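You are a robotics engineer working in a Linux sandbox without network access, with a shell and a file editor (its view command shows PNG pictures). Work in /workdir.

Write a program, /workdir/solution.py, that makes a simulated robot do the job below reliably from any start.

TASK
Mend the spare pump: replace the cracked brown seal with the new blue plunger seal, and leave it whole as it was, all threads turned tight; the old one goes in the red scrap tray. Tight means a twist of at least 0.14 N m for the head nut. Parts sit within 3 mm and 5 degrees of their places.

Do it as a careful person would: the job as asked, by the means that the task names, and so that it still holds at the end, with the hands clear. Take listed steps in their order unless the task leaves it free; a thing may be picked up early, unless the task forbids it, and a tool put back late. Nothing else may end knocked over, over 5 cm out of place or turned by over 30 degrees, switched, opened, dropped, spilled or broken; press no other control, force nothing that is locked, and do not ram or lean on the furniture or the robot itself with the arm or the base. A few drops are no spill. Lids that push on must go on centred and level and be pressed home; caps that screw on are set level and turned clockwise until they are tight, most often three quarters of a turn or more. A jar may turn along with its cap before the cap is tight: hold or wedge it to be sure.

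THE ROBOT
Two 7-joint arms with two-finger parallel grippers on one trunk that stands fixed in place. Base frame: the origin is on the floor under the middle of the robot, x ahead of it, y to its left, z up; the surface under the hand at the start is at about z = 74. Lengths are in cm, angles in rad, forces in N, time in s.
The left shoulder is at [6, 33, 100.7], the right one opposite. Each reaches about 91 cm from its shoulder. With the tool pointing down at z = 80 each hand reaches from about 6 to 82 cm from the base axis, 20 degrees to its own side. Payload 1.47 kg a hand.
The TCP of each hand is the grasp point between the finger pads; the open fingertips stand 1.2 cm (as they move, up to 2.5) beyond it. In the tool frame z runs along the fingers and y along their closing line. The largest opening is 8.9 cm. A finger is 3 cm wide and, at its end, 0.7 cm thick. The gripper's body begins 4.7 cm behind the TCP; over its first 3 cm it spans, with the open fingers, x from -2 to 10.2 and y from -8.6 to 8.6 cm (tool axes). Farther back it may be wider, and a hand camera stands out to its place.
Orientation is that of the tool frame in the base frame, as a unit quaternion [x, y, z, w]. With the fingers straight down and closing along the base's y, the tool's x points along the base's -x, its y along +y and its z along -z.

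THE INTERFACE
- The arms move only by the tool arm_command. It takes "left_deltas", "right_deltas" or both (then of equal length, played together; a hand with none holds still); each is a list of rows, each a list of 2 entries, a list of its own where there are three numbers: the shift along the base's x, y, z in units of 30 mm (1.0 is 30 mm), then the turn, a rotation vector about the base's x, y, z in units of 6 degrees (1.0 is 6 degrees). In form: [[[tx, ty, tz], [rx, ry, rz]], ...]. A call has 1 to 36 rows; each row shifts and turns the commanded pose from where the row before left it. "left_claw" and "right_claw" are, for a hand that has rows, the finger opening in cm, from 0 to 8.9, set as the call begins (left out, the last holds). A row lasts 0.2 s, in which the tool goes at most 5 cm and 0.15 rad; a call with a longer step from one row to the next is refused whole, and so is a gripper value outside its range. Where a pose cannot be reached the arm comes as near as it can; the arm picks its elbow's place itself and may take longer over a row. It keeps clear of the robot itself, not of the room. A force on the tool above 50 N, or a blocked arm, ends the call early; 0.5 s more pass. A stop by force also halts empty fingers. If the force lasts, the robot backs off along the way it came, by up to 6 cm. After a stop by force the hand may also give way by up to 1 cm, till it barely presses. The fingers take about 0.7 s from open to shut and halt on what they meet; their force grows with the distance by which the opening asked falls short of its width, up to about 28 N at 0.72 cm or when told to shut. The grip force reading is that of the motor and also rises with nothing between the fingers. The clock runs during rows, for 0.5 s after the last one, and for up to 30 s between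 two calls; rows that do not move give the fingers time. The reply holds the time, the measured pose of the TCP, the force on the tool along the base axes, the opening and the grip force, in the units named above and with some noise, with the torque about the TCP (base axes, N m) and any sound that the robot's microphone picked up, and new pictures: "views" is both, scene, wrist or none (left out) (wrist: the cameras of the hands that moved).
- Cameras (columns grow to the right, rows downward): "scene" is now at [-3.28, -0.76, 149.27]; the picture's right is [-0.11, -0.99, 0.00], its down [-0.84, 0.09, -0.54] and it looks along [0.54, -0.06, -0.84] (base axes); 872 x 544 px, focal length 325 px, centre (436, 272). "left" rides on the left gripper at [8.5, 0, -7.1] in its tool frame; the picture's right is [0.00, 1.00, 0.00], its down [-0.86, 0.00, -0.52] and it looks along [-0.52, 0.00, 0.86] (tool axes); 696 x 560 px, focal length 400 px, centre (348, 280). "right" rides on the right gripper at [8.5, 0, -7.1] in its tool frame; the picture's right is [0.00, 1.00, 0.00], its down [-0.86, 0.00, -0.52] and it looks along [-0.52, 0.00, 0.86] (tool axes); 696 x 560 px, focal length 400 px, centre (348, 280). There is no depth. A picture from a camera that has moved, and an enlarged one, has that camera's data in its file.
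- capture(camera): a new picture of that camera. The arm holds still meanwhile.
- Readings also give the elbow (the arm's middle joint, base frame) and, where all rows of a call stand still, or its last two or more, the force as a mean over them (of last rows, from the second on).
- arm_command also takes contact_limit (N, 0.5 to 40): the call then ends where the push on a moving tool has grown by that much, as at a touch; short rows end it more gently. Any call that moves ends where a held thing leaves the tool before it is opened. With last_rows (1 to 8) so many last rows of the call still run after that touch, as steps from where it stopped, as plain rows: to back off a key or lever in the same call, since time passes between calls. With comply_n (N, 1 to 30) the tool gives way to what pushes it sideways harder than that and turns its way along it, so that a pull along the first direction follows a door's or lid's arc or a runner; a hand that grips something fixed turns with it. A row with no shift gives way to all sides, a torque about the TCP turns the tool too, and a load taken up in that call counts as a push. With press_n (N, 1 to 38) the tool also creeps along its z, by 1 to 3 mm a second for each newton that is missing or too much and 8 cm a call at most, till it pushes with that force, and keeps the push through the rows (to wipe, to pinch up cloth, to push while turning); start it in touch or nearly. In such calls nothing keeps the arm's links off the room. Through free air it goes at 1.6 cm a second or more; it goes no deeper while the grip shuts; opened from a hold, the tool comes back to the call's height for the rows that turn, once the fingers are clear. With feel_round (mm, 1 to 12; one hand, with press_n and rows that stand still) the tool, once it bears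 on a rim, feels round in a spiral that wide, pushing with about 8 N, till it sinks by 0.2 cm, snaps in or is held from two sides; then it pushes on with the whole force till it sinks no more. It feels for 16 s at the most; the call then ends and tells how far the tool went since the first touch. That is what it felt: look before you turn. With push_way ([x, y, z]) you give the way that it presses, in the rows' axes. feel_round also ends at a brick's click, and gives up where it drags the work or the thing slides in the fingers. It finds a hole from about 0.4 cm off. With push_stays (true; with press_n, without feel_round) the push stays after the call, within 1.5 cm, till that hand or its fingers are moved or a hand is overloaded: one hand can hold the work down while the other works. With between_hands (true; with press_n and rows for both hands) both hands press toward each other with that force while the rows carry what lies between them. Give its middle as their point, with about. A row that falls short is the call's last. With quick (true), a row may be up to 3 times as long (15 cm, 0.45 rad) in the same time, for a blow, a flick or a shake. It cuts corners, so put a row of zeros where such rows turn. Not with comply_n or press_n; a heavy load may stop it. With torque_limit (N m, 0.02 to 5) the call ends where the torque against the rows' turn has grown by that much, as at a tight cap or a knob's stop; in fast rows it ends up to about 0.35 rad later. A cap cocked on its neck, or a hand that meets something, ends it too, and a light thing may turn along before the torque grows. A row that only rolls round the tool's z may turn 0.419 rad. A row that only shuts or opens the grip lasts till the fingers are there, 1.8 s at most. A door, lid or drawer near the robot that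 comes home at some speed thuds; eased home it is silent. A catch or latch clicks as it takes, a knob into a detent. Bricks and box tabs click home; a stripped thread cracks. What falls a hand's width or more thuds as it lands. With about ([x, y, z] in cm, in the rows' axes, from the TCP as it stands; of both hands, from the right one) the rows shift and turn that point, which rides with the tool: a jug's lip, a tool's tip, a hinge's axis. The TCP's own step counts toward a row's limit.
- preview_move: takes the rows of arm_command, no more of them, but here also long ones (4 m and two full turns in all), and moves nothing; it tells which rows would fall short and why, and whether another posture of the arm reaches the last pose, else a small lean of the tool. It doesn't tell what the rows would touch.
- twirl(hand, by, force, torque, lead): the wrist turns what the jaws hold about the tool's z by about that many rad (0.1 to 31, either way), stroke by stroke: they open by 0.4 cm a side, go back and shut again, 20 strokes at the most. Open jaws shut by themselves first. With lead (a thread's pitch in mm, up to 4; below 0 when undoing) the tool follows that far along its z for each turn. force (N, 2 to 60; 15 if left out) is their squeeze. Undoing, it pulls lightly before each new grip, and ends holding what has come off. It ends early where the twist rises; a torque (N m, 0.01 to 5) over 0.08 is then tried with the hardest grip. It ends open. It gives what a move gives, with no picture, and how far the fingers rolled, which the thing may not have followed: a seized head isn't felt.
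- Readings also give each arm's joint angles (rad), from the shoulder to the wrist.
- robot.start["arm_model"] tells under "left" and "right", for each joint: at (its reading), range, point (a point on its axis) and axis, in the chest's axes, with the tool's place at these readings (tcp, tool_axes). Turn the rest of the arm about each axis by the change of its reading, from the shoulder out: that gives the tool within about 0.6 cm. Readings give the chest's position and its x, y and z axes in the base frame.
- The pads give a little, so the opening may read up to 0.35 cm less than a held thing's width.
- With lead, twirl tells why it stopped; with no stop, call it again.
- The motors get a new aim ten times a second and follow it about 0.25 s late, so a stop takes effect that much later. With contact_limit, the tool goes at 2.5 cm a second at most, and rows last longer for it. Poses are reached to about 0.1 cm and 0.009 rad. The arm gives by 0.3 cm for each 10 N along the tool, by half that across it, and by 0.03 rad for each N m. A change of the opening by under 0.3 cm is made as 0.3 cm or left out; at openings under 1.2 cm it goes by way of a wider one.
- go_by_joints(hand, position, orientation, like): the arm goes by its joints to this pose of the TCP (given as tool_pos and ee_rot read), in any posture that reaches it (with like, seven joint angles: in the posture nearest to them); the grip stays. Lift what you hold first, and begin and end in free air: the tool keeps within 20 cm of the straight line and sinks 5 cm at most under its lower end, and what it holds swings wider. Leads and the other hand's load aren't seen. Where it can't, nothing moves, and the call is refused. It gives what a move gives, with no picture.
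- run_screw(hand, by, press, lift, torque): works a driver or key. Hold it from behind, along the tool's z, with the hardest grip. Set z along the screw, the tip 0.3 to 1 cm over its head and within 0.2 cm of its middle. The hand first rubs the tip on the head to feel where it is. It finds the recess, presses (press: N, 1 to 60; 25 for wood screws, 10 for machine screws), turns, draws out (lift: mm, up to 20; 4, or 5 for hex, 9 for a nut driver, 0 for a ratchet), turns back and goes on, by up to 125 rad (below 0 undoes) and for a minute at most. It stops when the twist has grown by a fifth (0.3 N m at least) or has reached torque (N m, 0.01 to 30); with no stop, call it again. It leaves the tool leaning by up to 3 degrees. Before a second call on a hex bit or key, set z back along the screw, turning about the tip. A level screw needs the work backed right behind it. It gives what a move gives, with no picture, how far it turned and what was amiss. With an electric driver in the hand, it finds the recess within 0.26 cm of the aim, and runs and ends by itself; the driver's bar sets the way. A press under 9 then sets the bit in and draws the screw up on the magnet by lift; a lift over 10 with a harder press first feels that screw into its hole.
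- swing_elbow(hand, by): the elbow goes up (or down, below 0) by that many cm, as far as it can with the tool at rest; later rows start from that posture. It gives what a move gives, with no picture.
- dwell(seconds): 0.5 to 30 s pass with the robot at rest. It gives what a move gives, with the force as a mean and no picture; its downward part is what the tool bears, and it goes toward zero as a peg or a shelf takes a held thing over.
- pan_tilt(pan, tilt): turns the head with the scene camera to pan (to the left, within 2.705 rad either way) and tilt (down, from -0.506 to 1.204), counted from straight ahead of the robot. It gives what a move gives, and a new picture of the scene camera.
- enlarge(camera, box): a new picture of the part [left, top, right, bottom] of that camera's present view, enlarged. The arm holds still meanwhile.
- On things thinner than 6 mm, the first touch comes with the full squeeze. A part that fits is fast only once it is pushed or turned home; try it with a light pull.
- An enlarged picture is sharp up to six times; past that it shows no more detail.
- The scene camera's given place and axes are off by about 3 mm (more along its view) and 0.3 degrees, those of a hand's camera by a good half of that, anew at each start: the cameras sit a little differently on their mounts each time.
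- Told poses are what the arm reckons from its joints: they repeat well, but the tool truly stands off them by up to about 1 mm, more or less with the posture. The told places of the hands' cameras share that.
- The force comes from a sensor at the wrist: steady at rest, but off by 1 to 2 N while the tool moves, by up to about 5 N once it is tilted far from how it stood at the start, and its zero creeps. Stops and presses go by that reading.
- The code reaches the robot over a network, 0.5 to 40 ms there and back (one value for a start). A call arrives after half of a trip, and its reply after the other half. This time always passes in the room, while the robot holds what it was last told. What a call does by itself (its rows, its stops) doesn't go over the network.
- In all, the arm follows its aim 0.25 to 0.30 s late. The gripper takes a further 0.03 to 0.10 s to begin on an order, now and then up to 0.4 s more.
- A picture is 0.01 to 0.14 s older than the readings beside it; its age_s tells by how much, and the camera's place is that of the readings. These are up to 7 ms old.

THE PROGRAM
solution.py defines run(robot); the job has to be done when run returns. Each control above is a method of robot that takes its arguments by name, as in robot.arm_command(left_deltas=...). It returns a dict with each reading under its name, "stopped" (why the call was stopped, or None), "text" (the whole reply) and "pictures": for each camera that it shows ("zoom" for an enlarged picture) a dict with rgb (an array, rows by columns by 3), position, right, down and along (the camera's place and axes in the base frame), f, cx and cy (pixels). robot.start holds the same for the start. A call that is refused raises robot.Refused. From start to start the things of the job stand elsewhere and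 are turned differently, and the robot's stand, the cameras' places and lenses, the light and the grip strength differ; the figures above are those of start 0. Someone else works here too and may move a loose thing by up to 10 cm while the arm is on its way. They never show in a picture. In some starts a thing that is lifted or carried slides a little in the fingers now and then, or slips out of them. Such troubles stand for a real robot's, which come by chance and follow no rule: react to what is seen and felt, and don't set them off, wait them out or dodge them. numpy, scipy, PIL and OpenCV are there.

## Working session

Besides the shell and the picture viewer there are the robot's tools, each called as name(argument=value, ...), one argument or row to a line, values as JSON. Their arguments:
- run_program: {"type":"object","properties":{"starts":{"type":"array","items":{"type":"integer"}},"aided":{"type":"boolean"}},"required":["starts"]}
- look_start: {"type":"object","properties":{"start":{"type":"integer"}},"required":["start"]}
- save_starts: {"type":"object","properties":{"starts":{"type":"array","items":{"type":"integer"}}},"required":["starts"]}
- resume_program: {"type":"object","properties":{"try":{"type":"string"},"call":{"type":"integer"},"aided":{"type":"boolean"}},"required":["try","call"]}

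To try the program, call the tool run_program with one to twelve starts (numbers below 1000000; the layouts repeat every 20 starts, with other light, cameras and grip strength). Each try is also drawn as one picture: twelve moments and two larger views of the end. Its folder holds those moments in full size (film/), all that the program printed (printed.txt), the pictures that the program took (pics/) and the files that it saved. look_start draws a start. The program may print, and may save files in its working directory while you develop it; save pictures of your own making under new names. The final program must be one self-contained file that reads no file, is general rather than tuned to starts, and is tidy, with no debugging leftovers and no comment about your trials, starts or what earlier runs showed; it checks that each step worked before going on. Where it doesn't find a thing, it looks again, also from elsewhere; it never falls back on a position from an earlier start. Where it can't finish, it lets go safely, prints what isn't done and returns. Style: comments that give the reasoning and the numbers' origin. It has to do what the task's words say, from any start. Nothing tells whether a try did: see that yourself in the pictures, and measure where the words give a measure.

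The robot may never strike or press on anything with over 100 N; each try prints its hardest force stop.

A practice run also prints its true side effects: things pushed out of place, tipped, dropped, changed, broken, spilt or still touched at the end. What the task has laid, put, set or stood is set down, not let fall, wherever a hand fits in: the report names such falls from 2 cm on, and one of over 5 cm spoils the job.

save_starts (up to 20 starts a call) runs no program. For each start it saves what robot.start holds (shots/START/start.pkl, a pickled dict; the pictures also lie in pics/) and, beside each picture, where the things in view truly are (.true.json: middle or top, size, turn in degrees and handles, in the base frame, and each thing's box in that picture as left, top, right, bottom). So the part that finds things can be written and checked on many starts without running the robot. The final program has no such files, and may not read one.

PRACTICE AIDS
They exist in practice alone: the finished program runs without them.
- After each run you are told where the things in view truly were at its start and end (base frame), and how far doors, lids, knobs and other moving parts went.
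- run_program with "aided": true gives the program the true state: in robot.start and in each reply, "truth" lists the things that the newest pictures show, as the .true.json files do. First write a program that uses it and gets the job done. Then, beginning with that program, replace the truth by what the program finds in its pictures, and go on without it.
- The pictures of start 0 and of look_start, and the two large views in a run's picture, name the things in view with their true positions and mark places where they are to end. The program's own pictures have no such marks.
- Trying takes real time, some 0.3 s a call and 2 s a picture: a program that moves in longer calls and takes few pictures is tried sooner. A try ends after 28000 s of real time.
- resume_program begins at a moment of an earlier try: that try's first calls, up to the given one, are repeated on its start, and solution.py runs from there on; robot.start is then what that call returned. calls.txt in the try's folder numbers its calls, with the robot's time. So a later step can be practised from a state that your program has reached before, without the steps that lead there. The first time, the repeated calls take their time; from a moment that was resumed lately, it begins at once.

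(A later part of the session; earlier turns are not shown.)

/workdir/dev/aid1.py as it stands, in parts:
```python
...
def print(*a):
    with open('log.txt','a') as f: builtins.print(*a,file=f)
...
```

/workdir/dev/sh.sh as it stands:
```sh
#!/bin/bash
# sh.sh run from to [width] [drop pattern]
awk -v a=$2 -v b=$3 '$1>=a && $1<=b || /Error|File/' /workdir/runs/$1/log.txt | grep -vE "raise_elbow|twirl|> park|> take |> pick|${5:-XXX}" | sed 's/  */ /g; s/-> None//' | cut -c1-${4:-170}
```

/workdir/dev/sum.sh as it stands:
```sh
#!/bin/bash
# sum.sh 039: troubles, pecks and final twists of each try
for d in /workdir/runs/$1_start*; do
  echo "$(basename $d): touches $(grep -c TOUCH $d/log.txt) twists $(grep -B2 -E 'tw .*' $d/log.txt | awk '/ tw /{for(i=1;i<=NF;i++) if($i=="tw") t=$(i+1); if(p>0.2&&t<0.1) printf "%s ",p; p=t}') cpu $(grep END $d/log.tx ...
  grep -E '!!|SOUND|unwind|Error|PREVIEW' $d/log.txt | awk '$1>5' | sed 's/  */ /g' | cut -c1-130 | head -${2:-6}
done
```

run_program(
  starts=[112,113,115,116,117,118,119,101,104,108,111,114],
)

```text
start 112: the program ran to its end; ended at 1084 s after 375 calls; force stops 0; side effects: none; picture: runs/040_start112/film.png
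truly, at the start (base frame, cm): blue plunger seal middle [37.0, -6.0, 74.5], turned 177.0 degrees; seal case middle [56.5, 0.0, 83.4], turned -90.0 degrees; brass pump head middle [56.5, 0.0, 86.2], turned -90.0 degrees; head nut middle [56.5, 5.6, 87.8], turned -90.0 degrees; head nut middle [56.5, -5.6, 87.8], turned -90.0 degrees; red scrap tray top [38.8, -23.3, 74.4], turned -177.0 degrees; red scrap tray middle [38.8, -23.3, 75.3], turned -177.0 degrees; tee socket wrench middle [57.0, -33.0, 79.5], turned -90.0 degrees
truly, at the end (base frame, cm): seal case middle [56.5, 0.0, 83.4], turned -90.0 degrees; brass pump head middle [56.5, 0.0, 86.2], turned -90.0 degrees; head nut middle [56.5, 5.6, 87.8], turned -108.0 degrees; head nut middle [56.5, -5.6, 87.8], turned -168.0 degrees; cracked brown seal middle [38.9, -23.3, 74.9], turned -89.0 degrees; red scrap tray top [38.8, -23.3, 74.4], turned -177.0 degrees; red scrap tray middle [38.8, -23.3, 75.3], turned -177.0 degrees; tee socket wrench middle [57.0, -33.0, 79.5], turned -90.0 degrees
The pump is mended.

start 113: the program ran to its end; ended at 1090 s after 374 calls; force stops 0; side effects: none; picture: runs/040_start113/film.png
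truly, at the start (base frame, cm): blue plunger seal middle [38.1, 4.9, 74.5], turned -115.0 degrees; seal case middle [51.5, 10.0, 83.4], turned -90.0 degrees; brass pump head middle [51.5, 10.0, 86.2], turned -90.0 degrees; head nut middle [51.5, 15.6, 87.8], turned -90.0 degrees; head nut middle [51.5, 4.4, 87.8], turned -90.0 degrees; red scrap tray top [33.2, -16.1, 74.4], turned -109.0 degrees; tee socket wrench middle [52.0, -23.0, 79.5], turned -90.0 degrees; red scrap tray middle [33.2, -16.1, 75.3], turned -109.0 degrees
truly, at the end (base frame, cm): seal case middle [51.5, 10.0, 83.4], turned -90.0 degrees; brass pump head middle [51.5, 10.0, 86.2], turned -90.0 degrees; head nut middle [51.5, 15.6, 87.8], turned -173.0 degrees; head nut middle [51.5, 4.4, 87.8], turned -173.0 degrees; cracked brown seal middle [33.3, -16.0, 74.9], turned -89.0 degrees; red scrap tray top [33.2, -16.1, 74.4], turned -109.0 degrees; tee socket wrench middle [52.0, -23.1, 79.5], turned -90.0 degrees
The pump is mended.

start 115: the program ran to its end; ended at 1056 s after 354 calls; force stops 0; side effects: none; picture: runs/040_start115/film.png
truly, at the start (base frame, cm): blue plunger seal middle [37.7, 15.5, 74.5], turned -90.0 degrees; seal case middle [51.5, 15.0, 83.4], turned -90.0 degrees; brass pump head middle [51.5, 15.0, 86.2], turned -90.0 degrees; head nut middle [51.5, 20.6, 87.8], turned -90.0 degrees; head nut middle [51.5, 9.4, 87.8], turned -90.0 degrees; red scrap tray top [33.0, -7.8, 74.4], turned -134.0 degrees; tee socket wrench middle [52.0, -18.0, 79.5], turned -90.0 degrees; red scrap tray middle [33.0, -7.8, 75.3], turned -134.0 degrees
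truly, at the end (base frame, cm): seal case middle [51.5, 15.0, 83.4], turned -90.0 degrees; brass pump head middle [51.5, 15.0, 86.2], turned -90.0 degrees; head nut middle [51.5, 20.6, 87.8], turned -109.0 degrees; head nut middle [51.5, 9.4, 87.8], turned -173.0 degrees; cracked brown seal middle [33.0, -7.9, 74.9], turned -89.0 degrees; red scrap tray top [33.0, -7.8, 74.4], turned -134.0 degrees
The pump is mended.

start 116: the program ran to its end; ended at 1085 s after 377 calls; force stops 0; side effects: none; picture: runs/040_start116/film.png
truly, at the start (base frame, cm): blue plunger seal middle [33.3, -14.2, 74.5], turned -14.0 degrees; seal case middle [46.5, 10.0, 83.4], turned -90.0 degrees; brass pump head middle [46.5, 10.0, 86.2], turned -90.0 degrees; head nut middle [46.5, 15.6, 87.8], turned -90.0 degrees; head nut middle [46.5, 4.4, 87.8], turned -90.0 degrees; red scrap tray top [31.0, -26.0, 74.4], turned -90.0 degrees; tee socket wrench middle [47.0, -23.0, 79.5], turned -90.0 degrees; red scrap tray middle [31.0, -26.0, 75.3], turned -90.0 degrees
truly, at the end (base frame, cm): seal case middle [46.5, 10.0, 83.4], turned -90.0 degrees; brass pump head middle [46.5, 10.0, 86.2], turned -90.0 degrees; head nut middle [46.5, 15.6, 87.8], turned -113.0 degrees; head nut middle [46.5, 4.4, 87.8], turned -171.0 degrees; cracked brown seal middle [31.2, -25.9, 74.9], turned -89.0 degrees; red scrap tray top [31.0, -26.0, 74.4], turned -90.0 degrees; red scrap tray middle [31.0, -26.0, 75.3], turned -90.0 degrees; tee socket wrench middle [47.0, -23.0, 79.5], turned -90.0 degrees
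The pump is mended.

start 117: the program ran to its end; ended at 1084 s after 390 calls; force stops 0; side effects: none; picture: runs/040_start117/film.png
truly, at the start (base frame, cm): blue plunger seal middle [37.0, -8.4, 74.5], turned 68.0 degrees; seal case middle [46.5, 0.0, 83.4], turned -90.0 degrees; brass pump head middle [46.5, 0.0, 86.2], turned -90.0 degrees; head nut middle [46.5, 5.6, 87.8], turned -90.0 degrees; head nut middle [46.5, -5.6, 87.8], turned -90.0 degrees; red scrap tray top [27.4, -23.5, 74.4], turned 170.0 degrees; tee socket wrench middle [47.0, -33.0, 79.5], turned -90.0 degrees; red scrap tray middle [27.4, -23.5, 75.3], turned 170.0 degrees; pump leaflet middle [69.0, -7.8, 87.3], turned -89.0 degrees
truly, at the end (base frame, cm): seal case middle [46.5, 0.0, 83.4], turned -90.0 degrees; brass pump head middle [46.5, 0.0, 86.2], turned -90.0 degrees; head nut middle [46.5, 5.6, 87.8], turned -110.0 degrees; head nut middle [46.5, -5.6, 87.8], turned -109.0 degrees; cracked brown seal middle [27.4, -23.5, 74.9], turned -90.0 degrees; red scrap tray top [27.4, -23.5, 74.4], turned 170.0 degrees; tee socket wrench middle [47.0, -33.1, 79.5], turned -90.0 degrees; red scrap tray middle [27.4, -23.5, 75.3], turned 170.0 degrees
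The pump is mended.

start 118: the program ran to its end; ended at 1073 s after 362 calls; force stops 0; side effects: none; picture: runs/040_start118/film.png
truly, at the start (base frame, cm): blue plunger seal middle [42.4, -21.0, 74.5], turned -146.0 degrees; seal case middle [56.5, 10.0, 83.4], turned -90.0 degrees; brass pump head middle [56.5, 10.0, 86.2], turned -90.0 degrees; head nut middle [56.5, 15.6, 87.8], turned -90.0 degrees; head nut middle [56.5, 4.4, 87.8], turned -90.0 degrees; red scrap tray top [34.7, -2.9, 74.4], turned -83.0 degrees; red scrap tray middle [34.7, -2.9, 75.3], turned -83.0 degrees; tee socket wrench middle [57.0, -23.0, 79.5], turned -90.0 degrees
truly, at the end (base frame, cm): seal case middle [56.5, 10.0, 83.4], turned -90.0 degrees; brass pump head middle [56.5, 10.0, 86.2], turned -90.0 degrees; head nut middle [56.5, 15.6, 87.8], turned -110.0 degrees; head nut middle [56.5, 4.4, 87.8], turned -175.0 degrees; cracked brown seal middle [34.7, -2.9, 74.9], turned -90.0 degrees; red scrap tray top [34.7, -2.9, 74.4], turned -83.0 degrees
The pump is mended.

start 119: the program ran to its end; ended at 1029 s after 335 calls; force stops 0; side effects: none; picture: runs/040_start119/film.png
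truly, at the start (base frame, cm): blue plunger seal middle [35.6, -4.0, 74.5], turned -109.0 degrees; seal case middle [46.5, 15.0, 83.4], turned -90.0 degrees; brass pump head middle [46.5, 15.0, 86.2], turned -90.0 degrees; head nut middle [46.5, 20.6, 87.8], turned -90.0 degrees; head nut middle [46.5, 9.4, 87.8], turned -90.0 degrees; red scrap tray top [31.2, -16.6, 74.4], turned 12.0 degrees; tee socket wrench middle [47.0, -18.0, 79.5], turned -90.0 degrees; red scrap tray middle [31.2, -16.6, 75.3], turned 12.0 degrees
truly, at the end (base frame, cm): seal case middle [46.5, 15.0, 83.4], turned -90.0 degrees; brass pump head middle [46.5, 15.0, 86.2], turned -90.0 degrees; head nut middle [46.5, 20.6, 87.8], turned -115.0 degrees; head nut middle [46.5, 9.4, 87.8], turned -175.0 degrees; cracked brown seal middle [31.2, -16.6, 74.9], turned -89.0 degrees; red scrap tray top [31.2, -16.6, 74.4], turned 12.0 degrees; tee socket wrench middle [47.0, -18.0, 79.5], turned -90.0 degrees
The pump is mended.

start 101: the program ran to its end; ended at 1056 s after 338 calls; force stops 0; side effects: none; picture: runs/040_start101/film.png
truly, at the start (base frame, cm): blue plunger seal middle [50.5, -11.0, 74.5], turned 66.0 degrees; seal case middle [61.5, 0.0, 83.4], turned -90.0 degrees; brass pump head middle [61.5, 0.0, 86.2], turned -90.0 degrees; head nut middle [61.5, 5.6, 87.8], turned -90.0 degrees; head nut middle [61.5, -5.6, 87.8], turned -90.0 degrees; red scrap tray top [46.0, -36.0, 74.4], turned -90.0 degrees; tee socket wrench middle [62.0, -33.0, 79.5], turned -90.0 degrees; red scrap tray middle [46.0, -36.0, 75.3], turned -90.0 degrees
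truly, at the end (base frame, cm): seal case middle [61.5, 0.0, 83.4], turned -90.0 degrees; brass pump head middle [61.5, 0.0, 86.2], turned -90.0 degrees; head nut middle [61.5, 5.6, 87.8], turned -111.0 degrees; head nut middle [61.5, -5.6, 87.8], turned -168.0 degrees; cracked brown seal middle [46.0, -36.1, 74.9], turned -125.0 degrees; red scrap tray top [46.0, -36.0, 74.4], turned -90.0 degrees; red scrap tray middle [46.0, -36.0, 75.3], turned -90.0 degrees
The pump is mended.

start 104: the program ran to its end; ended at 1032 s after 334 calls; force stops 0; side effects: none; picture: runs/040_start104/film.png
truly, at the start (base frame, cm): blue plunger seal middle [22.3, -8.7, 74.5], turned -116.0 degrees; seal case middle [46.5, 5.0, 83.4], turned -90.0 degrees; brass pump head middle [46.5, 5.0, 86.2], turned -90.0 degrees; head nut middle [46.5, 10.6, 87.8], turned -90.0 degrees; head nut middle [46.5, -0.6, 87.8], turned -90.0 degrees; red scrap tray top [34.2, -26.2, 74.4], turned 150.0 degrees; tee socket wrench middle [47.0, -28.0, 79.5], turned -90.0 degrees; red scrap tray middle [34.2, -26.2, 75.3], turned 150.0 degrees
truly, at the end (base frame, cm): seal case middle [46.6, 5.0, 83.4], turned -90.0 degrees; brass pump head middle [46.5, 5.0, 86.2], turned -90.0 degrees; head nut middle [46.5, 10.6, 87.8], turned -113.0 degrees; head nut middle [46.5, -0.6, 87.8], turned -168.0 degrees; cracked brown seal middle [34.3, -26.1, 74.9], turned -87.0 degrees; red scrap tray top [34.2, -26.2, 74.4], turned 150.0 degrees; tee socket wrench middle [47.0, -28.1, 79.5], turned -90.0 degrees; red scrap tray middle [34.2, -26.2, 75.3], turned 150.0 degrees
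The pump is mended.

start 108: the program ran to its end; ended at 1048 s after 338 calls; force stops 0; side effects: none; picture: runs/040_start108/film.png
truly, at the start (base frame, cm): blue plunger seal middle [60.2, 5.2, 74.5], turned -82.0 degrees; seal case middle [51.5, 0.0, 83.4], turned -90.0 degrees; brass pump head middle [51.5, 0.0, 86.2], turned -90.0 degrees; head nut middle [51.5, 5.6, 87.8], turned -90.0 degrees; head nut middle [51.5, -5.6, 87.8], turned -90.0 degrees; red scrap tray top [32.7, -31.8, 74.4], turned 60.0 degrees; tee socket wrench middle [52.0, -33.0, 79.5], turned -90.0 degrees; red scrap tray middle [32.7, -31.8, 75.3], turned 60.0 degrees
truly, at the end (base frame, cm): seal case middle [51.4, 0.0, 83.4], turned -90.0 degrees; brass pump head middle [51.4, 0.0, 86.2], turned -90.0 degrees; head nut middle [51.5, 5.6, 87.8], turned -106.0 degrees; head nut middle [51.5, -5.6, 87.8], turned -171.0 degrees; cracked brown seal middle [32.7, -31.8, 74.9], turned -82.0 degrees; red scrap tray top [32.7, -31.8, 74.4], turned 60.0 degrees; red scrap tray middle [32.7, -31.8, 75.3], turned 60.0 degrees; tee socket wrench middle [52.0, -33.0, 79.5], turned -91.0 degrees
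The pump is mended.

start 111: the program ran to its end; ended at 1086 s after 363 calls; force stops 0; side effects: none; picture: runs/040_start111/film.png
truly, at the start (base frame, cm): blue plunger seal middle [62.5, -13.5, 74.5], turned -10.0 degrees; seal case middle [46.5, 5.0, 83.4], turned -90.0 degrees; brass pump head middle [46.5, 5.0, 86.2], turned -90.0 degrees; head nut middle [46.5, 10.6, 87.8], turned -90.0 degrees; head nut middle [46.5, -0.6, 87.8], turned -90.0 degrees; red scrap tray top [31.0, -31.0, 74.4], turned -90.0 degrees; tee socket wrench middle [47.0, -28.0, 79.5], turned -90.0 degrees
truly, at the end (base frame, cm): seal case middle [46.5, 5.0, 83.4], turned -90.0 degrees; brass pump head middle [46.5, 5.0, 86.2], turned -90.0 degrees; head nut middle [46.5, 10.6, 87.8], turned -110.0 degrees; head nut middle [46.5, -0.6, 87.8], turned -173.0 degrees; cracked brown seal middle [31.0, -31.1, 74.9], turned -89.0 degrees; red scrap tray top [31.0, -31.0, 74.4], turned -90.0 degrees; red scrap tray middle [31.0, -31.0, 75.3], turned -90.0 degrees; tee socket wrench middle [47.0, -28.1, 79.5], turned -91.0 degrees
The pump is mended.

start 114: the program ran to its end; ended at 1079 s after 354 calls; force stops 0; side effects: none; picture: runs/040_start114/film.png
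truly, at the start (base frame, cm): blue plunger seal middle [38.9, -32.3, 74.5], turned -98.0 degrees; seal case middle [46.5, 0.0, 83.4], turned -90.0 degrees; brass pump head middle [46.5, 0.0, 86.2], turned -90.0 degrees; head nut middle [46.5, 5.6, 87.8], turned -90.0 degrees; head nut middle [46.5, -5.6, 87.8], turned -90.0 degrees; red scrap tray top [28.4, -10.2, 74.4], turned 147.0 degrees; tee socket wrench middle [47.0, -33.0, 79.5], turned -90.0 degrees; red scrap tray middle [28.4, -10.2, 75.3], turned 147.0 degrees; pump leaflet middle [70.8, 4.7, 87.3], turned -85.0 degrees
truly, at the end (base frame, cm): seal case middle [46.5, 0.0, 83.4], turned -90.0 degrees; brass pump head middle [46.5, 0.0, 86.2], turned -90.0 degrees; head nut middle [46.5, 5.6, 87.8], turned -109.0 degrees; head nut middle [46.5, -5.6, 87.8], turned -173.0 degrees; cracked brown seal middle [28.4, -10.2, 74.9], turned -89.0 degrees; red scrap tray top [28.4, -10.2, 74.4], turned 147.0 degrees; tee socket wrench middle [47.0, -33.1, 79.5], turned -91.0 degrees
The pump is mended.
```

```bash
cd /workdir; dev/sum.sh 040
```

```text
040_start101: touches 12 twists 0.40  cpu 27
040_start104: touches 12 twists 0.32 0.34  cpu 27
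 6 unwind -> None 
040_start108: touches 10 twists 0.33 0.27  cpu 27
040_start111: touches 15 twists 0.28 0.23  cpu 28
040_start112: touches 22 twists  cpu 26
040_start113: touches 21 twists 0.36 0.32  cpu 28
040_start114: touches 14 twists 0.41 0.38  cpu 31
040_start115: touches 14 twists 0.37 0.33  cpu 29
040_start116: touches 18 twists 0.45  cpu 29
 490 !! pick Dropped('the blue seal is not in the fingers')
040_start117: touches 27 twists 0.33 0.33  cpu 26
 6 unwind -> None 
040_start118: touches 19 twists 0.34 0.30  cpu 27
 6 unwind -> None 
040_start119: touches 11 twists 0.42 0.44  cpu 27
```

```bash
cd /workdir; ls runs/040_start112/pics | head -50 | tr '\n' ' '; ls runs | head -30 | tr '\n' ' '; dev/sh.sh 040_start116 470 520 160
```

```text
000_left.json 000_left.png 000_right.json 000_right.png 000_scene.json 000_scene.png 003_scene.json 003_scene.png 008_right.json 008_right.png 015_left.json 015_left.png 019_left.json 019_left.png 025_zoom.json 025_zoom.png 030_zoom.json 030_zoom.png 033_zoom.json 033_zoom.png 059_zoom.json 059_zoom.png 086_left.json 086_left.png 107_zoom.json 107_zoom.png 112_zoom.json 112_zoom.png 125_left.json 125_left.png 136_left.json 136_left.png 140_left.json 140_left.png 148_left.json 148_left.png 157_zoom.json 157_zoom.png 164_left.json 164_left.png 175_zoom.json 175_zoom.png 190_left.json 190_left.png 199_left.json 199_left.png 215_left.json 215_left.png 220_left.json 220_left.png 002_start0 003_start0 004_start0 005_start0 006_start0 007_start0 008_start0 009_start0 010_start0 011_start0 012_start1 012_start12 012_start4 012_start7 013_start3 014_start3 015_start3 015_start7 016_start8 017_start0 017_start10 017_start13 017_start15 017_start2 017_start3 018_start0 018_start10 018_start13 018_start15 018_start2  473 . L to [ 31.29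 -25.89 76.58] is [ 31.3 -25.9 77.14] [60.1 -0. -0.1] F [ 0. -0.7 0.6] tw 0.01 TOUCH
 476 see v14 tray -> True P[ 31.29 -26.02 74. ] y89.9 t0.0 m0.53
 476 see v14 brown 9 -> True P[ 31.32 -25.85 74.4 ] y2.9 t0.0 m0.71
 476 == step 7 call 120
 476 > fit_new_seal
 476 best_grip blue (L R) -> (L ([ 33.82 -14.3 74.55] 2.15 60.36 0 0 0.00) [ 33.82 -14.3 76.75] [60.36 0. 0. ]) 
 480 see v15 blue -> True P[ 33.42 -14.14 74. ] y2.7 t0.0 m1.00
 480 see v15 tray -> True P[ 31.24 -26.03 74. ] y90.1 t0.0 m0.94
 480 best_grip blue (L R) -> (L ([ 33.42 -14.14 74.55] 2.15 62.74 0 0 0.00) [ 33.42 -14.14 76.75] [62.74 0. 0. ]) 
 486 . L to [ 33.42 -14.14 76.75] is [ 33.45 -14.08 76.74] [62.7 -0. 0. ] F [ 0.1 -0.3 0. ] tw 0.00 
 487 shut_on L blue [ 33.42 -14.14 74.55] 2.15  hold P[ 0.06 -0. 2.74] y-120.1 t0.0 m1.00 open 1.95
 489 . L to [ 33.42 -14.13 78.25] is [ 33.39 -14.11 78.3 ] [62.7 -0. -0. ] F [-0.4 -0.3 -0.5] tw 0.00 
 490 !! pick Dropped('the blue seal is not in the fingers')
 490 > regroup the blue seal is not in the fingers
 490 > fit_new_seal
 490 > hunt blue
 496 see v17 blue 60 -> True P[31.11 -4.74 74. ] y2.2 t0.0 m1.00
 496 > confirm blue
 500 see v18 blue -> True P[31.13 -4.67 74. ] y-0.2 t0.0 m0.98
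 500 best_grip blue (L R) -> (L ([31.13 -4.67 74.55] 2.15 89.83 0 0 0.00) [31.13 -4.67 76.75] [89.83 0. 0. ]) 
 504 see v19 blue -> True P[31.13 -4.67 74. ] y-0.6 t0.0 m0.94
 504 best_grip blue (L R) -> (L ([31.13 -4.67 74.55] 2.15 89.42 0 0 0.00) [31.13 -4.67 76.75] [89.42 0. 0. ]) 
 509 . L to [31.13 -4.67 76.75] is [31.16 -4.64 76.67] [89.4 -0. 0.1] F [-0.3 -0.6 0.3] tw 0.00 
 510 shut_on L blue [31.13 -4.67 74.55] 2.15  hold P[ 0.04 -0. 2.68] y-90.1 t0.3 m0.94 open 1.98
 511 . L to [31.14 -4.66 78.24] is [31.1 -4.6 78.25] [89.4 -0. 0.1] F [-0.3 -0.4 -0.1] tw 0.00 
 512 > slip_over_plunger L P[46.55 7.89 81.8 ] y-89.9 t0.0 m0.00
```

```bash
cd /workdir; cat > /tmp/t.py <<'E'
import cv2,glob,numpy as np
fs=sorted(glob.glob('/workdir/runs/040_start112/pics/*.png'))
print([f.split('/')[-1][:-4] for f in fs])
sel=[f for f in fs if int(f.split('/')[-1][:3])>=100][:15]
ims=[]
for f in sel:
    im=cv2.resize(cv2.imread(f),(348,280)); cv2.putText(im,f.split('/')[-1][:-4],(3,14),0,0.5,(0,255,255),1); ims.append(im)
while len(ims)%5: ims.append(ims[0]*0)
cv2.imwrite('/tmp/a.png',np.vstack([np.hstack(ims[i:i+5]) for i in range(0,len(ims),5)]))
E
python3 /tmp/t.py; ls runs/002_start0/pics runs/003_start0/pics | tr '\n' ' ' | cut -c1-900
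```

```text
['000_left', '000_right', '000_scene', '003_scene', '008_right', '015_left', '019_left', '025_zoom', '030_zoom', '033_zoom', '059_zoom', '086_left', '107_zoom', '112_zoom', '125_left', '136_left', '140_left', '148_left', '157_zoom', '164_left', '175_zoom', '190_left', '199_left', '215_left', '220_left', '232_left', '251_zoom', '255_left', '266_left', '283_zoom', '289_right', '303_right', '353_right', '374_right', '401_right']
runs/002_start0/pics: 000_left.json 000_left.png 000_right.json 000_right.png 000_scene.json 000_scene.png 002_zoom.json 002_zoom.png 003_zoom.json 003_zoom.png 004_zoom.json 004_zoom.png 005_zoom.json 005_zoom.png 006_zoom.json 006_zoom.png 007_zoom.json 007_zoom.png  runs/003_start0/pics: 000_left.json 000_left.png 000_right.json 000_right.png 000_scene.json 000_scene.png 010_left.json 010_left.png 017_left.json 017_left.png 024_left.json 024_left.png 031_left.json 031_left.png 038_left.json 038_left.png 045_left.json 045_left.png 052_left.json 052_left.png 056_left.json 056_left.png 058_left.json 058_left.png 060_left.json 060_left.png 062_left.json 062_left.png 065_left.json 065_left.png 
```

View /tmp/a.png

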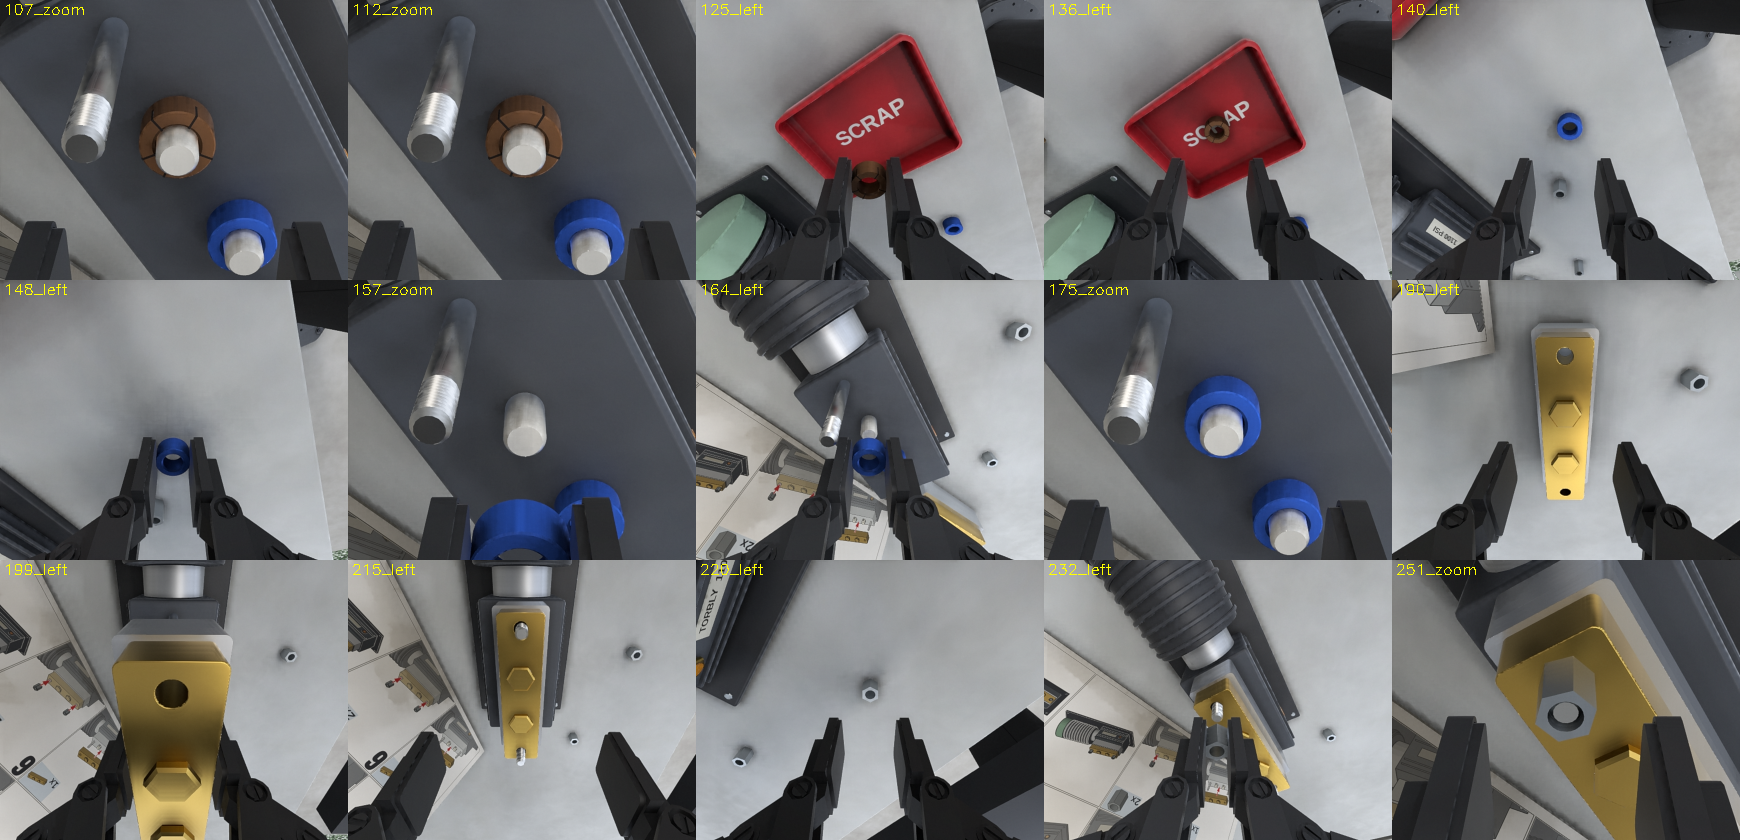

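```bash
cd /workdir; cat > /tmp/t.py <<'E'
import cv2,glob,numpy as np
fs=sorted(glob.glob('/workdir/runs/002_start0/pics/*zoom.png'))
ims=[cv2.resize(cv2.imread(f),(654,408)) for f in fs[:6]]
cv2.imwrite('/tmp/a.png',np.vstack([np.hstack(ims[i:i+3]) for i in range(0,6,3)]))
E
python3 /tmp/t.py
```

```text
(no output)
```

View /tmp/a.png

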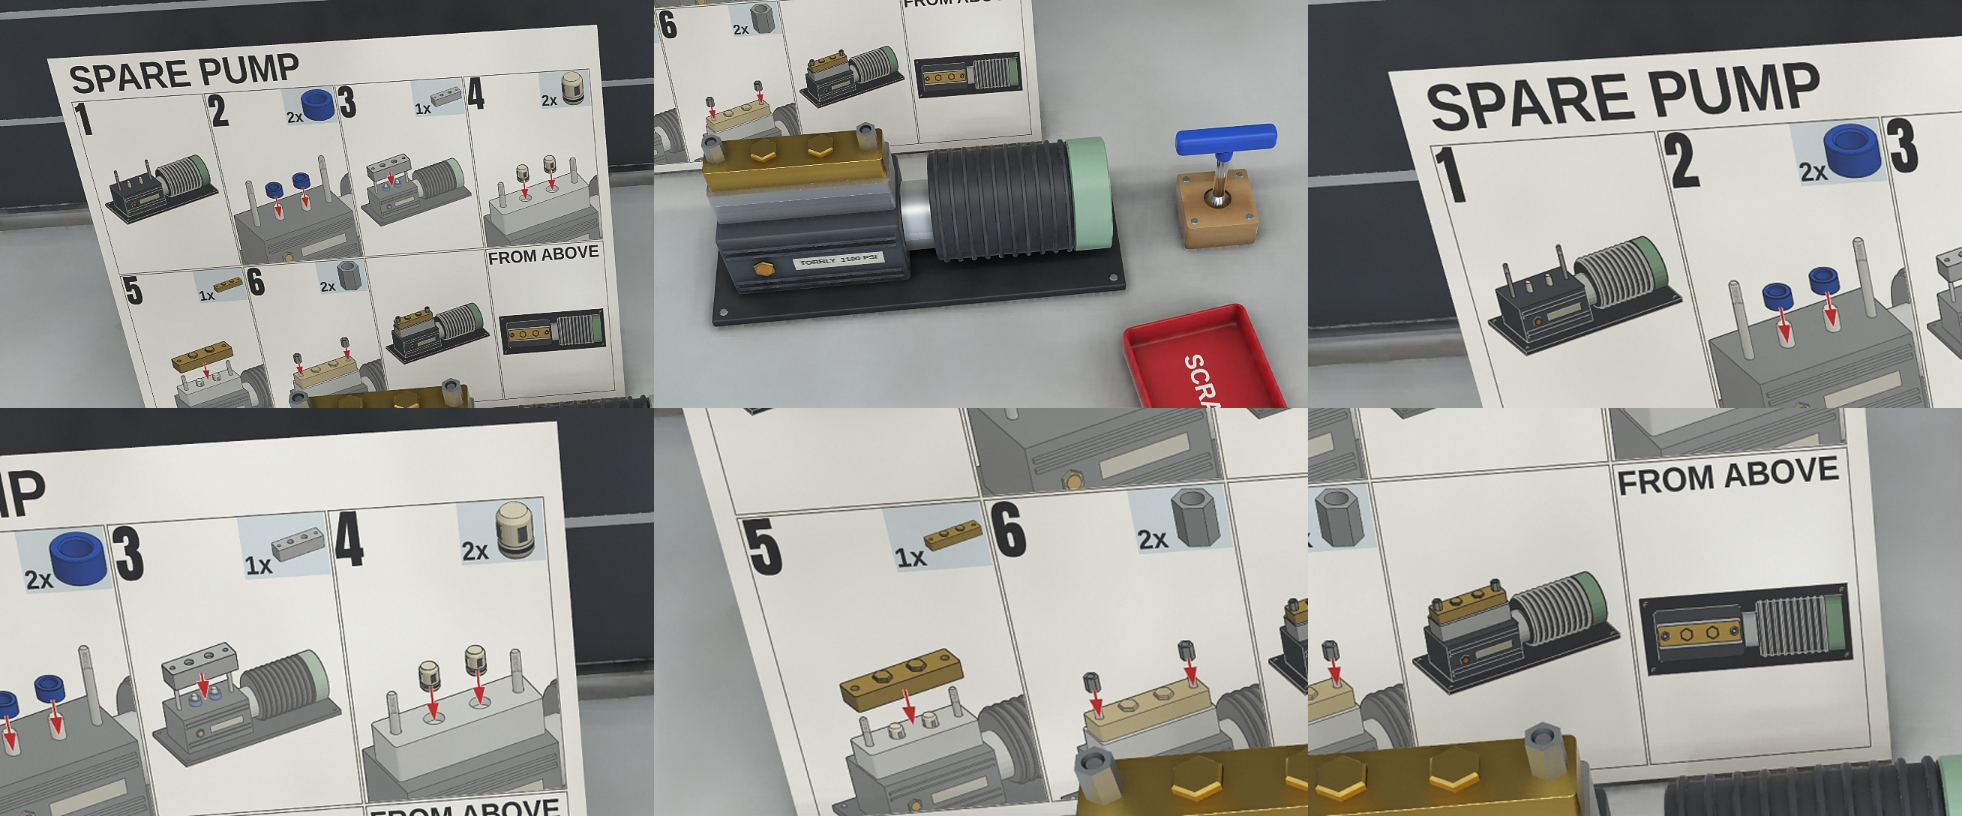

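run_program(
  starts=[200,201,202,203,204,205,206,207,208,209,210,211],
)

```text
start 200: the program ran to its end; ended at 1901 s after 1247 calls; force stops 0; side effects: none; picture: runs/041_start200/film.png
truly, at the start (base frame, cm): blue plunger seal middle [39.6, 17.8, 74.5], turned -154.0 degrees; seal case middle [56.5, 15.0, 83.4], turned -90.0 degrees; brass pump head middle [56.5, 15.0, 86.2], turned -90.0 degrees; head nut middle [56.5, 20.6, 87.8], turned -90.0 degrees; head nut middle [56.5, 9.4, 87.8], turned -90.0 degrees; red scrap tray top [39.8, -14.2, 74.4], turned -171.0 degrees; tee socket wrench middle [57.0, -18.0, 79.5], turned -90.0 degrees; red scrap tray middle [39.8, -14.2, 75.3], turned -171.0 degrees
truly, at the end (base frame, cm): seal case middle [56.4, 15.0, 83.4], turned -90.0 degrees; brass pump head middle [56.4, 15.0, 86.2], turned -90.0 degrees; head nut middle [56.5, 20.6, 87.8], turned -46.0 degrees; head nut middle [56.5, 9.4, 87.8], turned -163.0 degrees; cracked brown seal middle [39.8, -14.2, 74.9], turned -87.0 degrees; red scrap tray top [39.8, -14.2, 74.4], turned -171.0 degrees
Stopped, as the tee wrench does not go down into its place. Not done: tightening the first nut, tightening the second nut, putting the wrench back.

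start 201: the program ran to its end; ended at 1087 s after 369 calls; force stops 0; side effects: none; picture: runs/041_start201/film.png
truly, at the start (base frame, cm): blue plunger seal middle [50.5, -11.0, 74.5], turned 66.0 degrees; seal case middle [61.5, 0.0, 83.4], turned -90.0 degrees; brass pump head middle [61.5, 0.0, 86.2], turned -90.0 degrees; head nut middle [61.5, 5.6, 87.8], turned -90.0 degrees; head nut middle [61.5, -5.6, 87.8], turned -90.0 degrees; red scrap tray top [46.0, -36.0, 74.4], turned -90.0 degrees; red scrap tray middle [46.0, -36.0, 75.3], turned -90.0 degrees; tee socket wrench middle [62.0, -33.0, 79.5], turned -90.0 degrees
truly, at the end (base frame, cm): seal case middle [61.5, -0.1, 83.4], turned -90.0 degrees; brass pump head middle [61.5, -0.1, 86.2], turned -90.0 degrees; head nut middle [61.5, 5.6, 87.8], turned -117.0 degrees; head nut middle [61.5, -5.6, 87.8], turned -53.0 degrees; cracked brown seal middle [46.0, -36.1, 74.9], turned -125.0 degrees; red scrap tray top [46.0, -36.0, 74.4], turned -90.0 degrees; red scrap tray middle [46.0, -36.0, 75.3], turned -90.0 degrees
The pump is mended.

start 202: the program ran to its end; ended at 1076 s after 381 calls; force stops 0; side effects: none; picture: runs/041_start202/film.png
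truly, at the start (base frame, cm): blue plunger seal middle [42.0, -14.4, 74.5], turned -37.0 degrees; seal case middle [56.5, 10.0, 83.4], turned -90.0 degrees; brass pump head middle [56.5, 10.0, 86.2], turned -90.0 degrees; head nut middle [56.5, 15.6, 87.8], turned -90.0 degrees; head nut middle [56.5, 4.4, 87.8], turned -90.0 degrees; red scrap tray top [41.8, 7.3, 74.4], turned 47.0 degrees; red scrap tray middle [41.8, 7.3, 75.3], turned 47.0 degrees; tee socket wrench middle [57.0, -23.0, 79.5], turned -90.0 degrees
truly, at the end (base frame, cm): seal case middle [56.5, 10.0, 83.4], turned -90.0 degrees; brass pump head middle [56.5, 10.0, 86.2], turned -90.0 degrees; head nut middle [56.5, 15.6, 87.8], turned -111.0 degrees; head nut middle [56.5, 4.4, 87.8], turned -175.0 degrees; cracked brown seal middle [41.9, 7.4, 74.9], turned -90.0 degrees; red scrap tray top [41.8, 7.3, 74.4], turned 47.0 degrees
The pump is mended.

start 203: the program ran to its end; ended at 1044 s after 332 calls; force stops 0; side effects: none; picture: runs/041_start203/film.png
truly, at the start (base frame, cm): blue plunger seal middle [50.8, 8.1, 74.5], turned 165.0 degrees; seal case middle [61.5, 15.0, 83.4], turned -90.0 degrees; brass pump head middle [61.5, 15.0, 86.2], turned -90.0 degrees; head nut middle [61.5, 20.6, 87.8], turned -90.0 degrees; head nut middle [61.5, 9.4, 87.8], turned -90.0 degrees; red scrap tray top [46.0, -21.0, 74.4], turned -90.0 degrees; tee socket wrench middle [62.0, -18.0, 79.5], turned -90.0 degrees; red scrap tray middle [46.0, -21.0, 75.3], turned -90.0 degrees
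truly, at the end (base frame, cm): seal case middle [61.5, 15.0, 83.4], turned -90.0 degrees; brass pump head middle [61.5, 15.0, 86.2], turned -90.0 degrees; head nut middle [61.5, 20.6, 87.8], turned -54.0 degrees; head nut middle [61.5, 9.4, 87.8], turned -113.0 degrees; cracked brown seal middle [46.0, -21.1, 74.9], turned -87.0 degrees; red scrap tray top [46.0, -21.0, 74.4], turned -90.0 degrees
The pump is mended.

start 204: the program ran to its end; ended at 1048 s after 347 calls; force stops 0; side effects: none; picture: runs/041_start204/film.png
truly, at the start (base frame, cm): blue plunger seal middle [22.3, -8.7, 74.5], turned -116.0 degrees; seal case middle [46.5, 5.0, 83.4], turned -90.0 degrees; brass pump head middle [46.5, 5.0, 86.2], turned -90.0 degrees; head nut middle [46.5, 10.6, 87.8], turned -90.0 degrees; head nut middle [46.5, -0.6, 87.8], turned -90.0 degrees; red scrap tray top [34.2, -26.2, 74.4], turned 150.0 degrees; tee socket wrench middle [47.0, -28.0, 79.5], turned -90.0 degrees; red scrap tray middle [34.2, -26.2, 75.3], turned 150.0 degrees
truly, at the end (base frame, cm): seal case middle [46.5, 5.0, 83.4], turned -90.0 degrees; brass pump head middle [46.5, 5.0, 86.2], turned -90.0 degrees; head nut middle [46.5, 10.6, 87.8], turned -107.0 degrees; head nut middle [46.5, -0.6, 87.8], turned -165.0 degrees; cracked brown seal middle [34.3, -26.2, 74.9], turned -89.0 degrees; red scrap tray top [34.2, -26.2, 74.4], turned 150.0 degrees; tee socket wrench middle [47.0, -28.1, 79.5], turned -90.0 degrees; red scrap tray middle [34.2, -26.2, 75.3], turned 150.0 degrees
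The pump is mended.

start 205: the program ran to its end; ended at 1082 s after 368 calls; force stops 0; side effects: none; picture: runs/041_start205/film.png
truly, at the start (base frame, cm): blue plunger seal middle [28.8, -17.5, 74.5], turned 115.0 degrees; seal case middle [46.5, 5.0, 83.4], turned -90.0 degrees; brass pump head middle [46.5, 5.0, 86.2], turned -90.0 degrees; head nut middle [46.5, 10.6, 87.8], turned -90.0 degrees; head nut middle [46.5, -0.6, 87.8], turned -90.0 degrees; red scrap tray top [31.0, -31.0, 74.4], turned -90.0 degrees; tee socket wrench middle [47.0, -28.0, 79.5], turned -90.0 degrees; red scrap tray middle [31.0, -31.0, 75.3], turned -90.0 degrees; pump leaflet middle [74.2, -1.8, 87.3], turned -84.0 degrees
truly, at the end (base frame, cm): seal case middle [46.5, 5.0, 83.4], turned -90.0 degrees; brass pump head middle [46.5, 5.0, 86.2], turned -90.0 degrees; head nut middle [46.5, 10.6, 87.8], turned -114.0 degrees; head nut middle [46.5, -0.6, 87.8], turned -171.0 degrees; cracked brown seal middle [31.0, -31.1, 74.9], turned -89.0 degrees; red scrap tray top [31.0, -31.0, 74.4], turned -90.0 degrees; red scrap tray middle [31.0, -31.0, 75.3], turned -90.0 degrees; tee socket wrench middle [47.0, -28.1, 79.5], turned -90.0 degrees
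The pump is mended.

start 206: the program ran to its end; ended at 1052 s after 339 calls; force stops 0; side effects: none; picture: runs/041_start206/film.png
truly, at the start (base frame, cm): blue plunger seal middle [40.1, -15.2, 74.5], turned 161.0 degrees; seal case middle [51.5, 5.0, 83.4], turned -90.0 degrees; brass pump head middle [51.5, 5.0, 86.2], turned -90.0 degrees; head nut middle [51.5, 10.6, 87.8], turned -90.0 degrees; head nut middle [51.5, -0.6, 87.8], turned -90.0 degrees; red scrap tray top [36.0, -31.0, 74.4], turned -90.0 degrees; tee socket wrench middle [52.0, -28.0, 79.5], turned -90.0 degrees; red scrap tray middle [36.0, -31.0, 75.3], turned -90.0 degrees
truly, at the end (base frame, cm): seal case middle [51.5, 4.9, 83.4], turned -90.0 degrees; brass pump head middle [51.5, 4.9, 86.2], turned -90.0 degrees; head nut middle [51.5, 10.6, 87.8], turned -117.0 degrees; head nut middle [51.5, -0.6, 87.8], turned -171.0 degrees; cracked brown seal middle [36.1, -31.1, 74.9], turned -117.0 degrees; red scrap tray top [36.0, -31.0, 74.4], turned -90.0 degrees; red scrap tray middle [36.0, -31.0, 75.3], turned -90.0 degrees; tee socket wrench middle [52.0, -28.0, 79.5], turned -90.0 degrees
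The pump is mended.

start 207: the program ran to its end; ended at 1076 s after 354 calls; force stops 0; side effects: none; picture: runs/041_start207/film.png
truly, at the start (base frame, cm): blue plunger seal middle [35.7, -8.6, 74.5], turned -90.0 degrees; seal case middle [46.5, 10.0, 83.4], turned -90.0 degrees; brass pump head middle [46.5, 10.0, 86.2], turned -90.0 degrees; head nut middle [46.5, 15.6, 87.8], turned -90.0 degrees; head nut middle [46.5, 4.4, 87.8], turned -90.0 degrees; red scrap tray top [31.8, -21.3, 74.4], turned -129.0 degrees; tee socket wrench middle [47.0, -23.0, 79.5], turned -90.0 degrees; red scrap tray middle [31.8, -21.3, 75.3], turned -129.0 degrees
truly, at the end (base frame, cm): seal case middle [46.5, 10.0, 83.4], turned -90.0 degrees; brass pump head middle [46.5, 10.0, 86.2], turned -90.0 degrees; head nut middle [46.5, 15.6, 87.8], turned 62.0 degrees; head nut middle [46.5, 4.4, 87.8], turned -176.0 degrees; cracked brown seal middle [32.0, -21.1, 74.9], turned -85.0 degrees; red scrap tray top [31.8, -21.3, 74.4], turned -129.0 degrees; tee socket wrench middle [47.0, -23.0, 79.5], turned -90.0 degrees; red scrap tray middle [31.8, -21.3, 75.3], turned -129.0 degrees
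The pump is mended.

start 208: the program ran to its end; ended at 1133 s after 411 calls; force stops 0; side effects: none; picture: runs/041_start208/film.png
truly, at the start (base frame, cm): seal case middle [51.5, 0.0, 83.4], turned -90.0 degrees; brass pump head middle [51.5, 0.0, 86.2], turned -90.0 degrees; head nut middle [51.5, 5.6, 87.8], turned -90.0 degrees; head nut middle [51.5, -5.6, 87.8], turned -90.0 degrees; red scrap tray top [32.7, -31.8, 74.4], turned 60.0 degrees; tee socket wrench middle [52.0, -33.0, 79.5], turned -90.0 degrees; red scrap tray middle [32.7, -31.8, 75.3], turned 60.0 degrees
truly, at the end (base frame, cm): seal case middle [51.5, 0.1, 83.4], turned -90.0 degrees; brass pump head middle [51.5, 0.1, 86.2], turned -90.0 degrees; head nut middle [51.5, 5.6, 87.8], turned -55.0 degrees; head nut middle [51.5, -5.6, 87.8], turned -172.0 degrees; cracked brown seal middle [32.8, -31.7, 74.9], turned -87.0 degrees; red scrap tray top [32.7, -31.8, 74.4], turned 60.0 degrees; red scrap tray middle [32.7, -31.8, 75.3], turned 60.0 degrees; tee socket wrench middle [52.0, -33.0, 79.5], turned -90.0 degrees
The pump is mended.

start 209: the program ran to its end; ended at 1232 s after 465 calls; force stops 0; side effects: none; picture: runs/041_start209/film.png
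truly, at the start (base frame, cm): blue plunger seal middle [43.7, -8.1, 74.5], turned -177.0 degrees; seal case middle [61.5, 10.0, 83.4], turned -90.0 degrees; brass pump head middle [61.5, 10.0, 86.2], turned -90.0 degrees; head nut middle [61.5, 15.6, 87.8], turned -90.0 degrees; head nut middle [61.5, 4.4, 87.8], turned -90.0 degrees; red scrap tray top [45.6, -19.3, 74.4], turned -146.0 degrees; red scrap tray middle [45.6, -19.3, 75.3], turned -146.0 degrees; tee socket wrench middle [62.0, -23.0, 79.5], turned -90.0 degrees
truly, at the end (base frame, cm): seal case middle [61.6, 10.0, 83.4], turned -90.0 degrees; brass pump head middle [61.5, 10.0, 86.2], turned -90.0 degrees; head nut middle [61.5, 15.6, 87.8], turned -111.0 degrees; head nut middle [61.5, 4.4, 87.8], turned -56.0 degrees; cracked brown seal middle [45.7, -19.2, 74.9], turned -89.0 degrees; red scrap tray top [45.6, -19.3, 74.4], turned -146.0 degrees
The pump is mended.

start 210: the program ran to its end; ended at 1042 s after 347 calls; force stops 0; side effects: none; picture: runs/041_start210/film.png
truly, at the start (base frame, cm): blue plunger seal middle [33.9, 3.3, 74.5], turned -145.0 degrees; seal case middle [46.5, 15.0, 83.4], turned -90.0 degrees; brass pump head middle [46.5, 15.0, 86.2], turned -90.0 degrees; head nut middle [46.5, 20.6, 87.8], turned -90.0 degrees; head nut middle [46.5, 9.4, 87.8], turned -90.0 degrees; red scrap tray top [29.2, -13.2, 74.4], turned 33.0 degrees; tee socket wrench middle [47.0, -18.0, 79.5], turned -90.0 degrees; red scrap tray middle [29.2, -13.2, 75.3], turned 33.0 degrees
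truly, at the end (base frame, cm): seal case middle [46.6, 15.0, 83.4], turned -90.0 degrees; brass pump head middle [46.5, 15.0, 86.2], turned -90.0 degrees; head nut middle [46.5, 20.6, 87.8], turned -113.0 degrees; head nut middle [46.5, 9.4, 87.8], turned -177.0 degrees; cracked brown seal middle [29.3, -13.3, 74.9], turned -89.0 degrees; red scrap tray top [29.2, -13.2, 74.4], turned 33.0 degrees; tee socket wrench middle [47.0, -18.0, 79.5], turned -90.0 degrees
The pump is mended.

start 211: the program ran to its end; ended at 1134 s after 411 calls; force stops 0; side effects: none; picture: runs/041_start211/film.png
truly, at the start (base frame, cm): blue plunger seal middle [62.5, -13.5, 74.5], turned -10.0 degrees; seal case middle [46.5, 5.0, 83.4], turned -90.0 degrees; brass pump head middle [46.5, 5.0, 86.2], turned -90.0 degrees; head nut middle [46.5, 10.6, 87.8], turned -90.0 degrees; head nut middle [46.5, -0.6, 87.8], turned -90.0 degrees; red scrap tray top [31.0, -31.0, 74.4], turned -90.0 degrees; tee socket wrench middle [47.0, -28.0, 79.5], turned -90.0 degrees; red scrap tray middle [31.0, -31.0, 75.3], turned -90.0 degrees
truly, at the end (base frame, cm): seal case middle [46.5, 5.0, 83.4], turned -90.0 degrees; brass pump head middle [46.5, 5.0, 86.2], turned -90.0 degrees; head nut middle [46.5, 10.6, 87.8], turned -113.0 degrees; head nut middle [46.5, -0.6, 87.8], turned -169.0 degrees; cracked brown seal middle [31.0, -31.0, 74.9], turned -90.0 degrees; red scrap tray top [31.0, -31.1, 74.4], turned -90.0 degrees; red scrap tray middle [31.0, -31.1, 75.3], turned -90.0 degrees; tee socket wrench middle [47.0, -28.0, 79.5], turned -90.0 degrees
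The pump is mended.
```

```bash
cd /workdir; dev/sum.sh 041
```

```text
041_start200: touches 183 twists  cpu 58
 1029 !! ease_down Trouble('the tee wrench does not go down into its place')
 1062 !! ease_down Trouble('the tee wrench does not go down into its place')
 1092 !! ease_down Trouble('the tee wrench does not go down into its place')
 1121 !! ease_down Trouble('the tee wrench does not go down into its place')
 1156 !! ease_down Trouble('the tee wrench does not go down into its place')
 1189 !! ease_down Trouble('the tee wrench does not go down into its place')
041_start201: touches 10 twists 0.44  cpu 30
 599 !! shut_on Trouble('the fingers did not shut on a head nut')
041_start202: touches 16 twists 0.31 0.29  cpu 28
 479 !! pick Dropped('the blue seal is not in the fingers')
041_start203: touches 11 twists 0.38 0.36  cpu 27
041_start204: touches 16 twists 0.26 0.27  cpu 27
041_start205: touches 15 twists 0.35 0.39  cpu 33
 6 unwind -> None 
 494 !! pick Dropped('the blue seal is not in the fingers')
041_start206: touches 11 twists 0.23  cpu 27
041_start207: touches 12 twists 0.27 0.32  cpu 37
041_start208: touches 22 twists 0.43 0.42  cpu 30
 774 !! shut_on Trouble('the fingers did not shut on a head nut')
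041_start209: touches 11 twists 0.37 0.29  cpu 58
 578 !! replace_nut Dropped('a head nut slipped out of the fingers')
041_start210: touches 13 twists 0.43 0.48  cpu 26
041_start211: touches 30 twists 0.40 0.42  cpu 26
```

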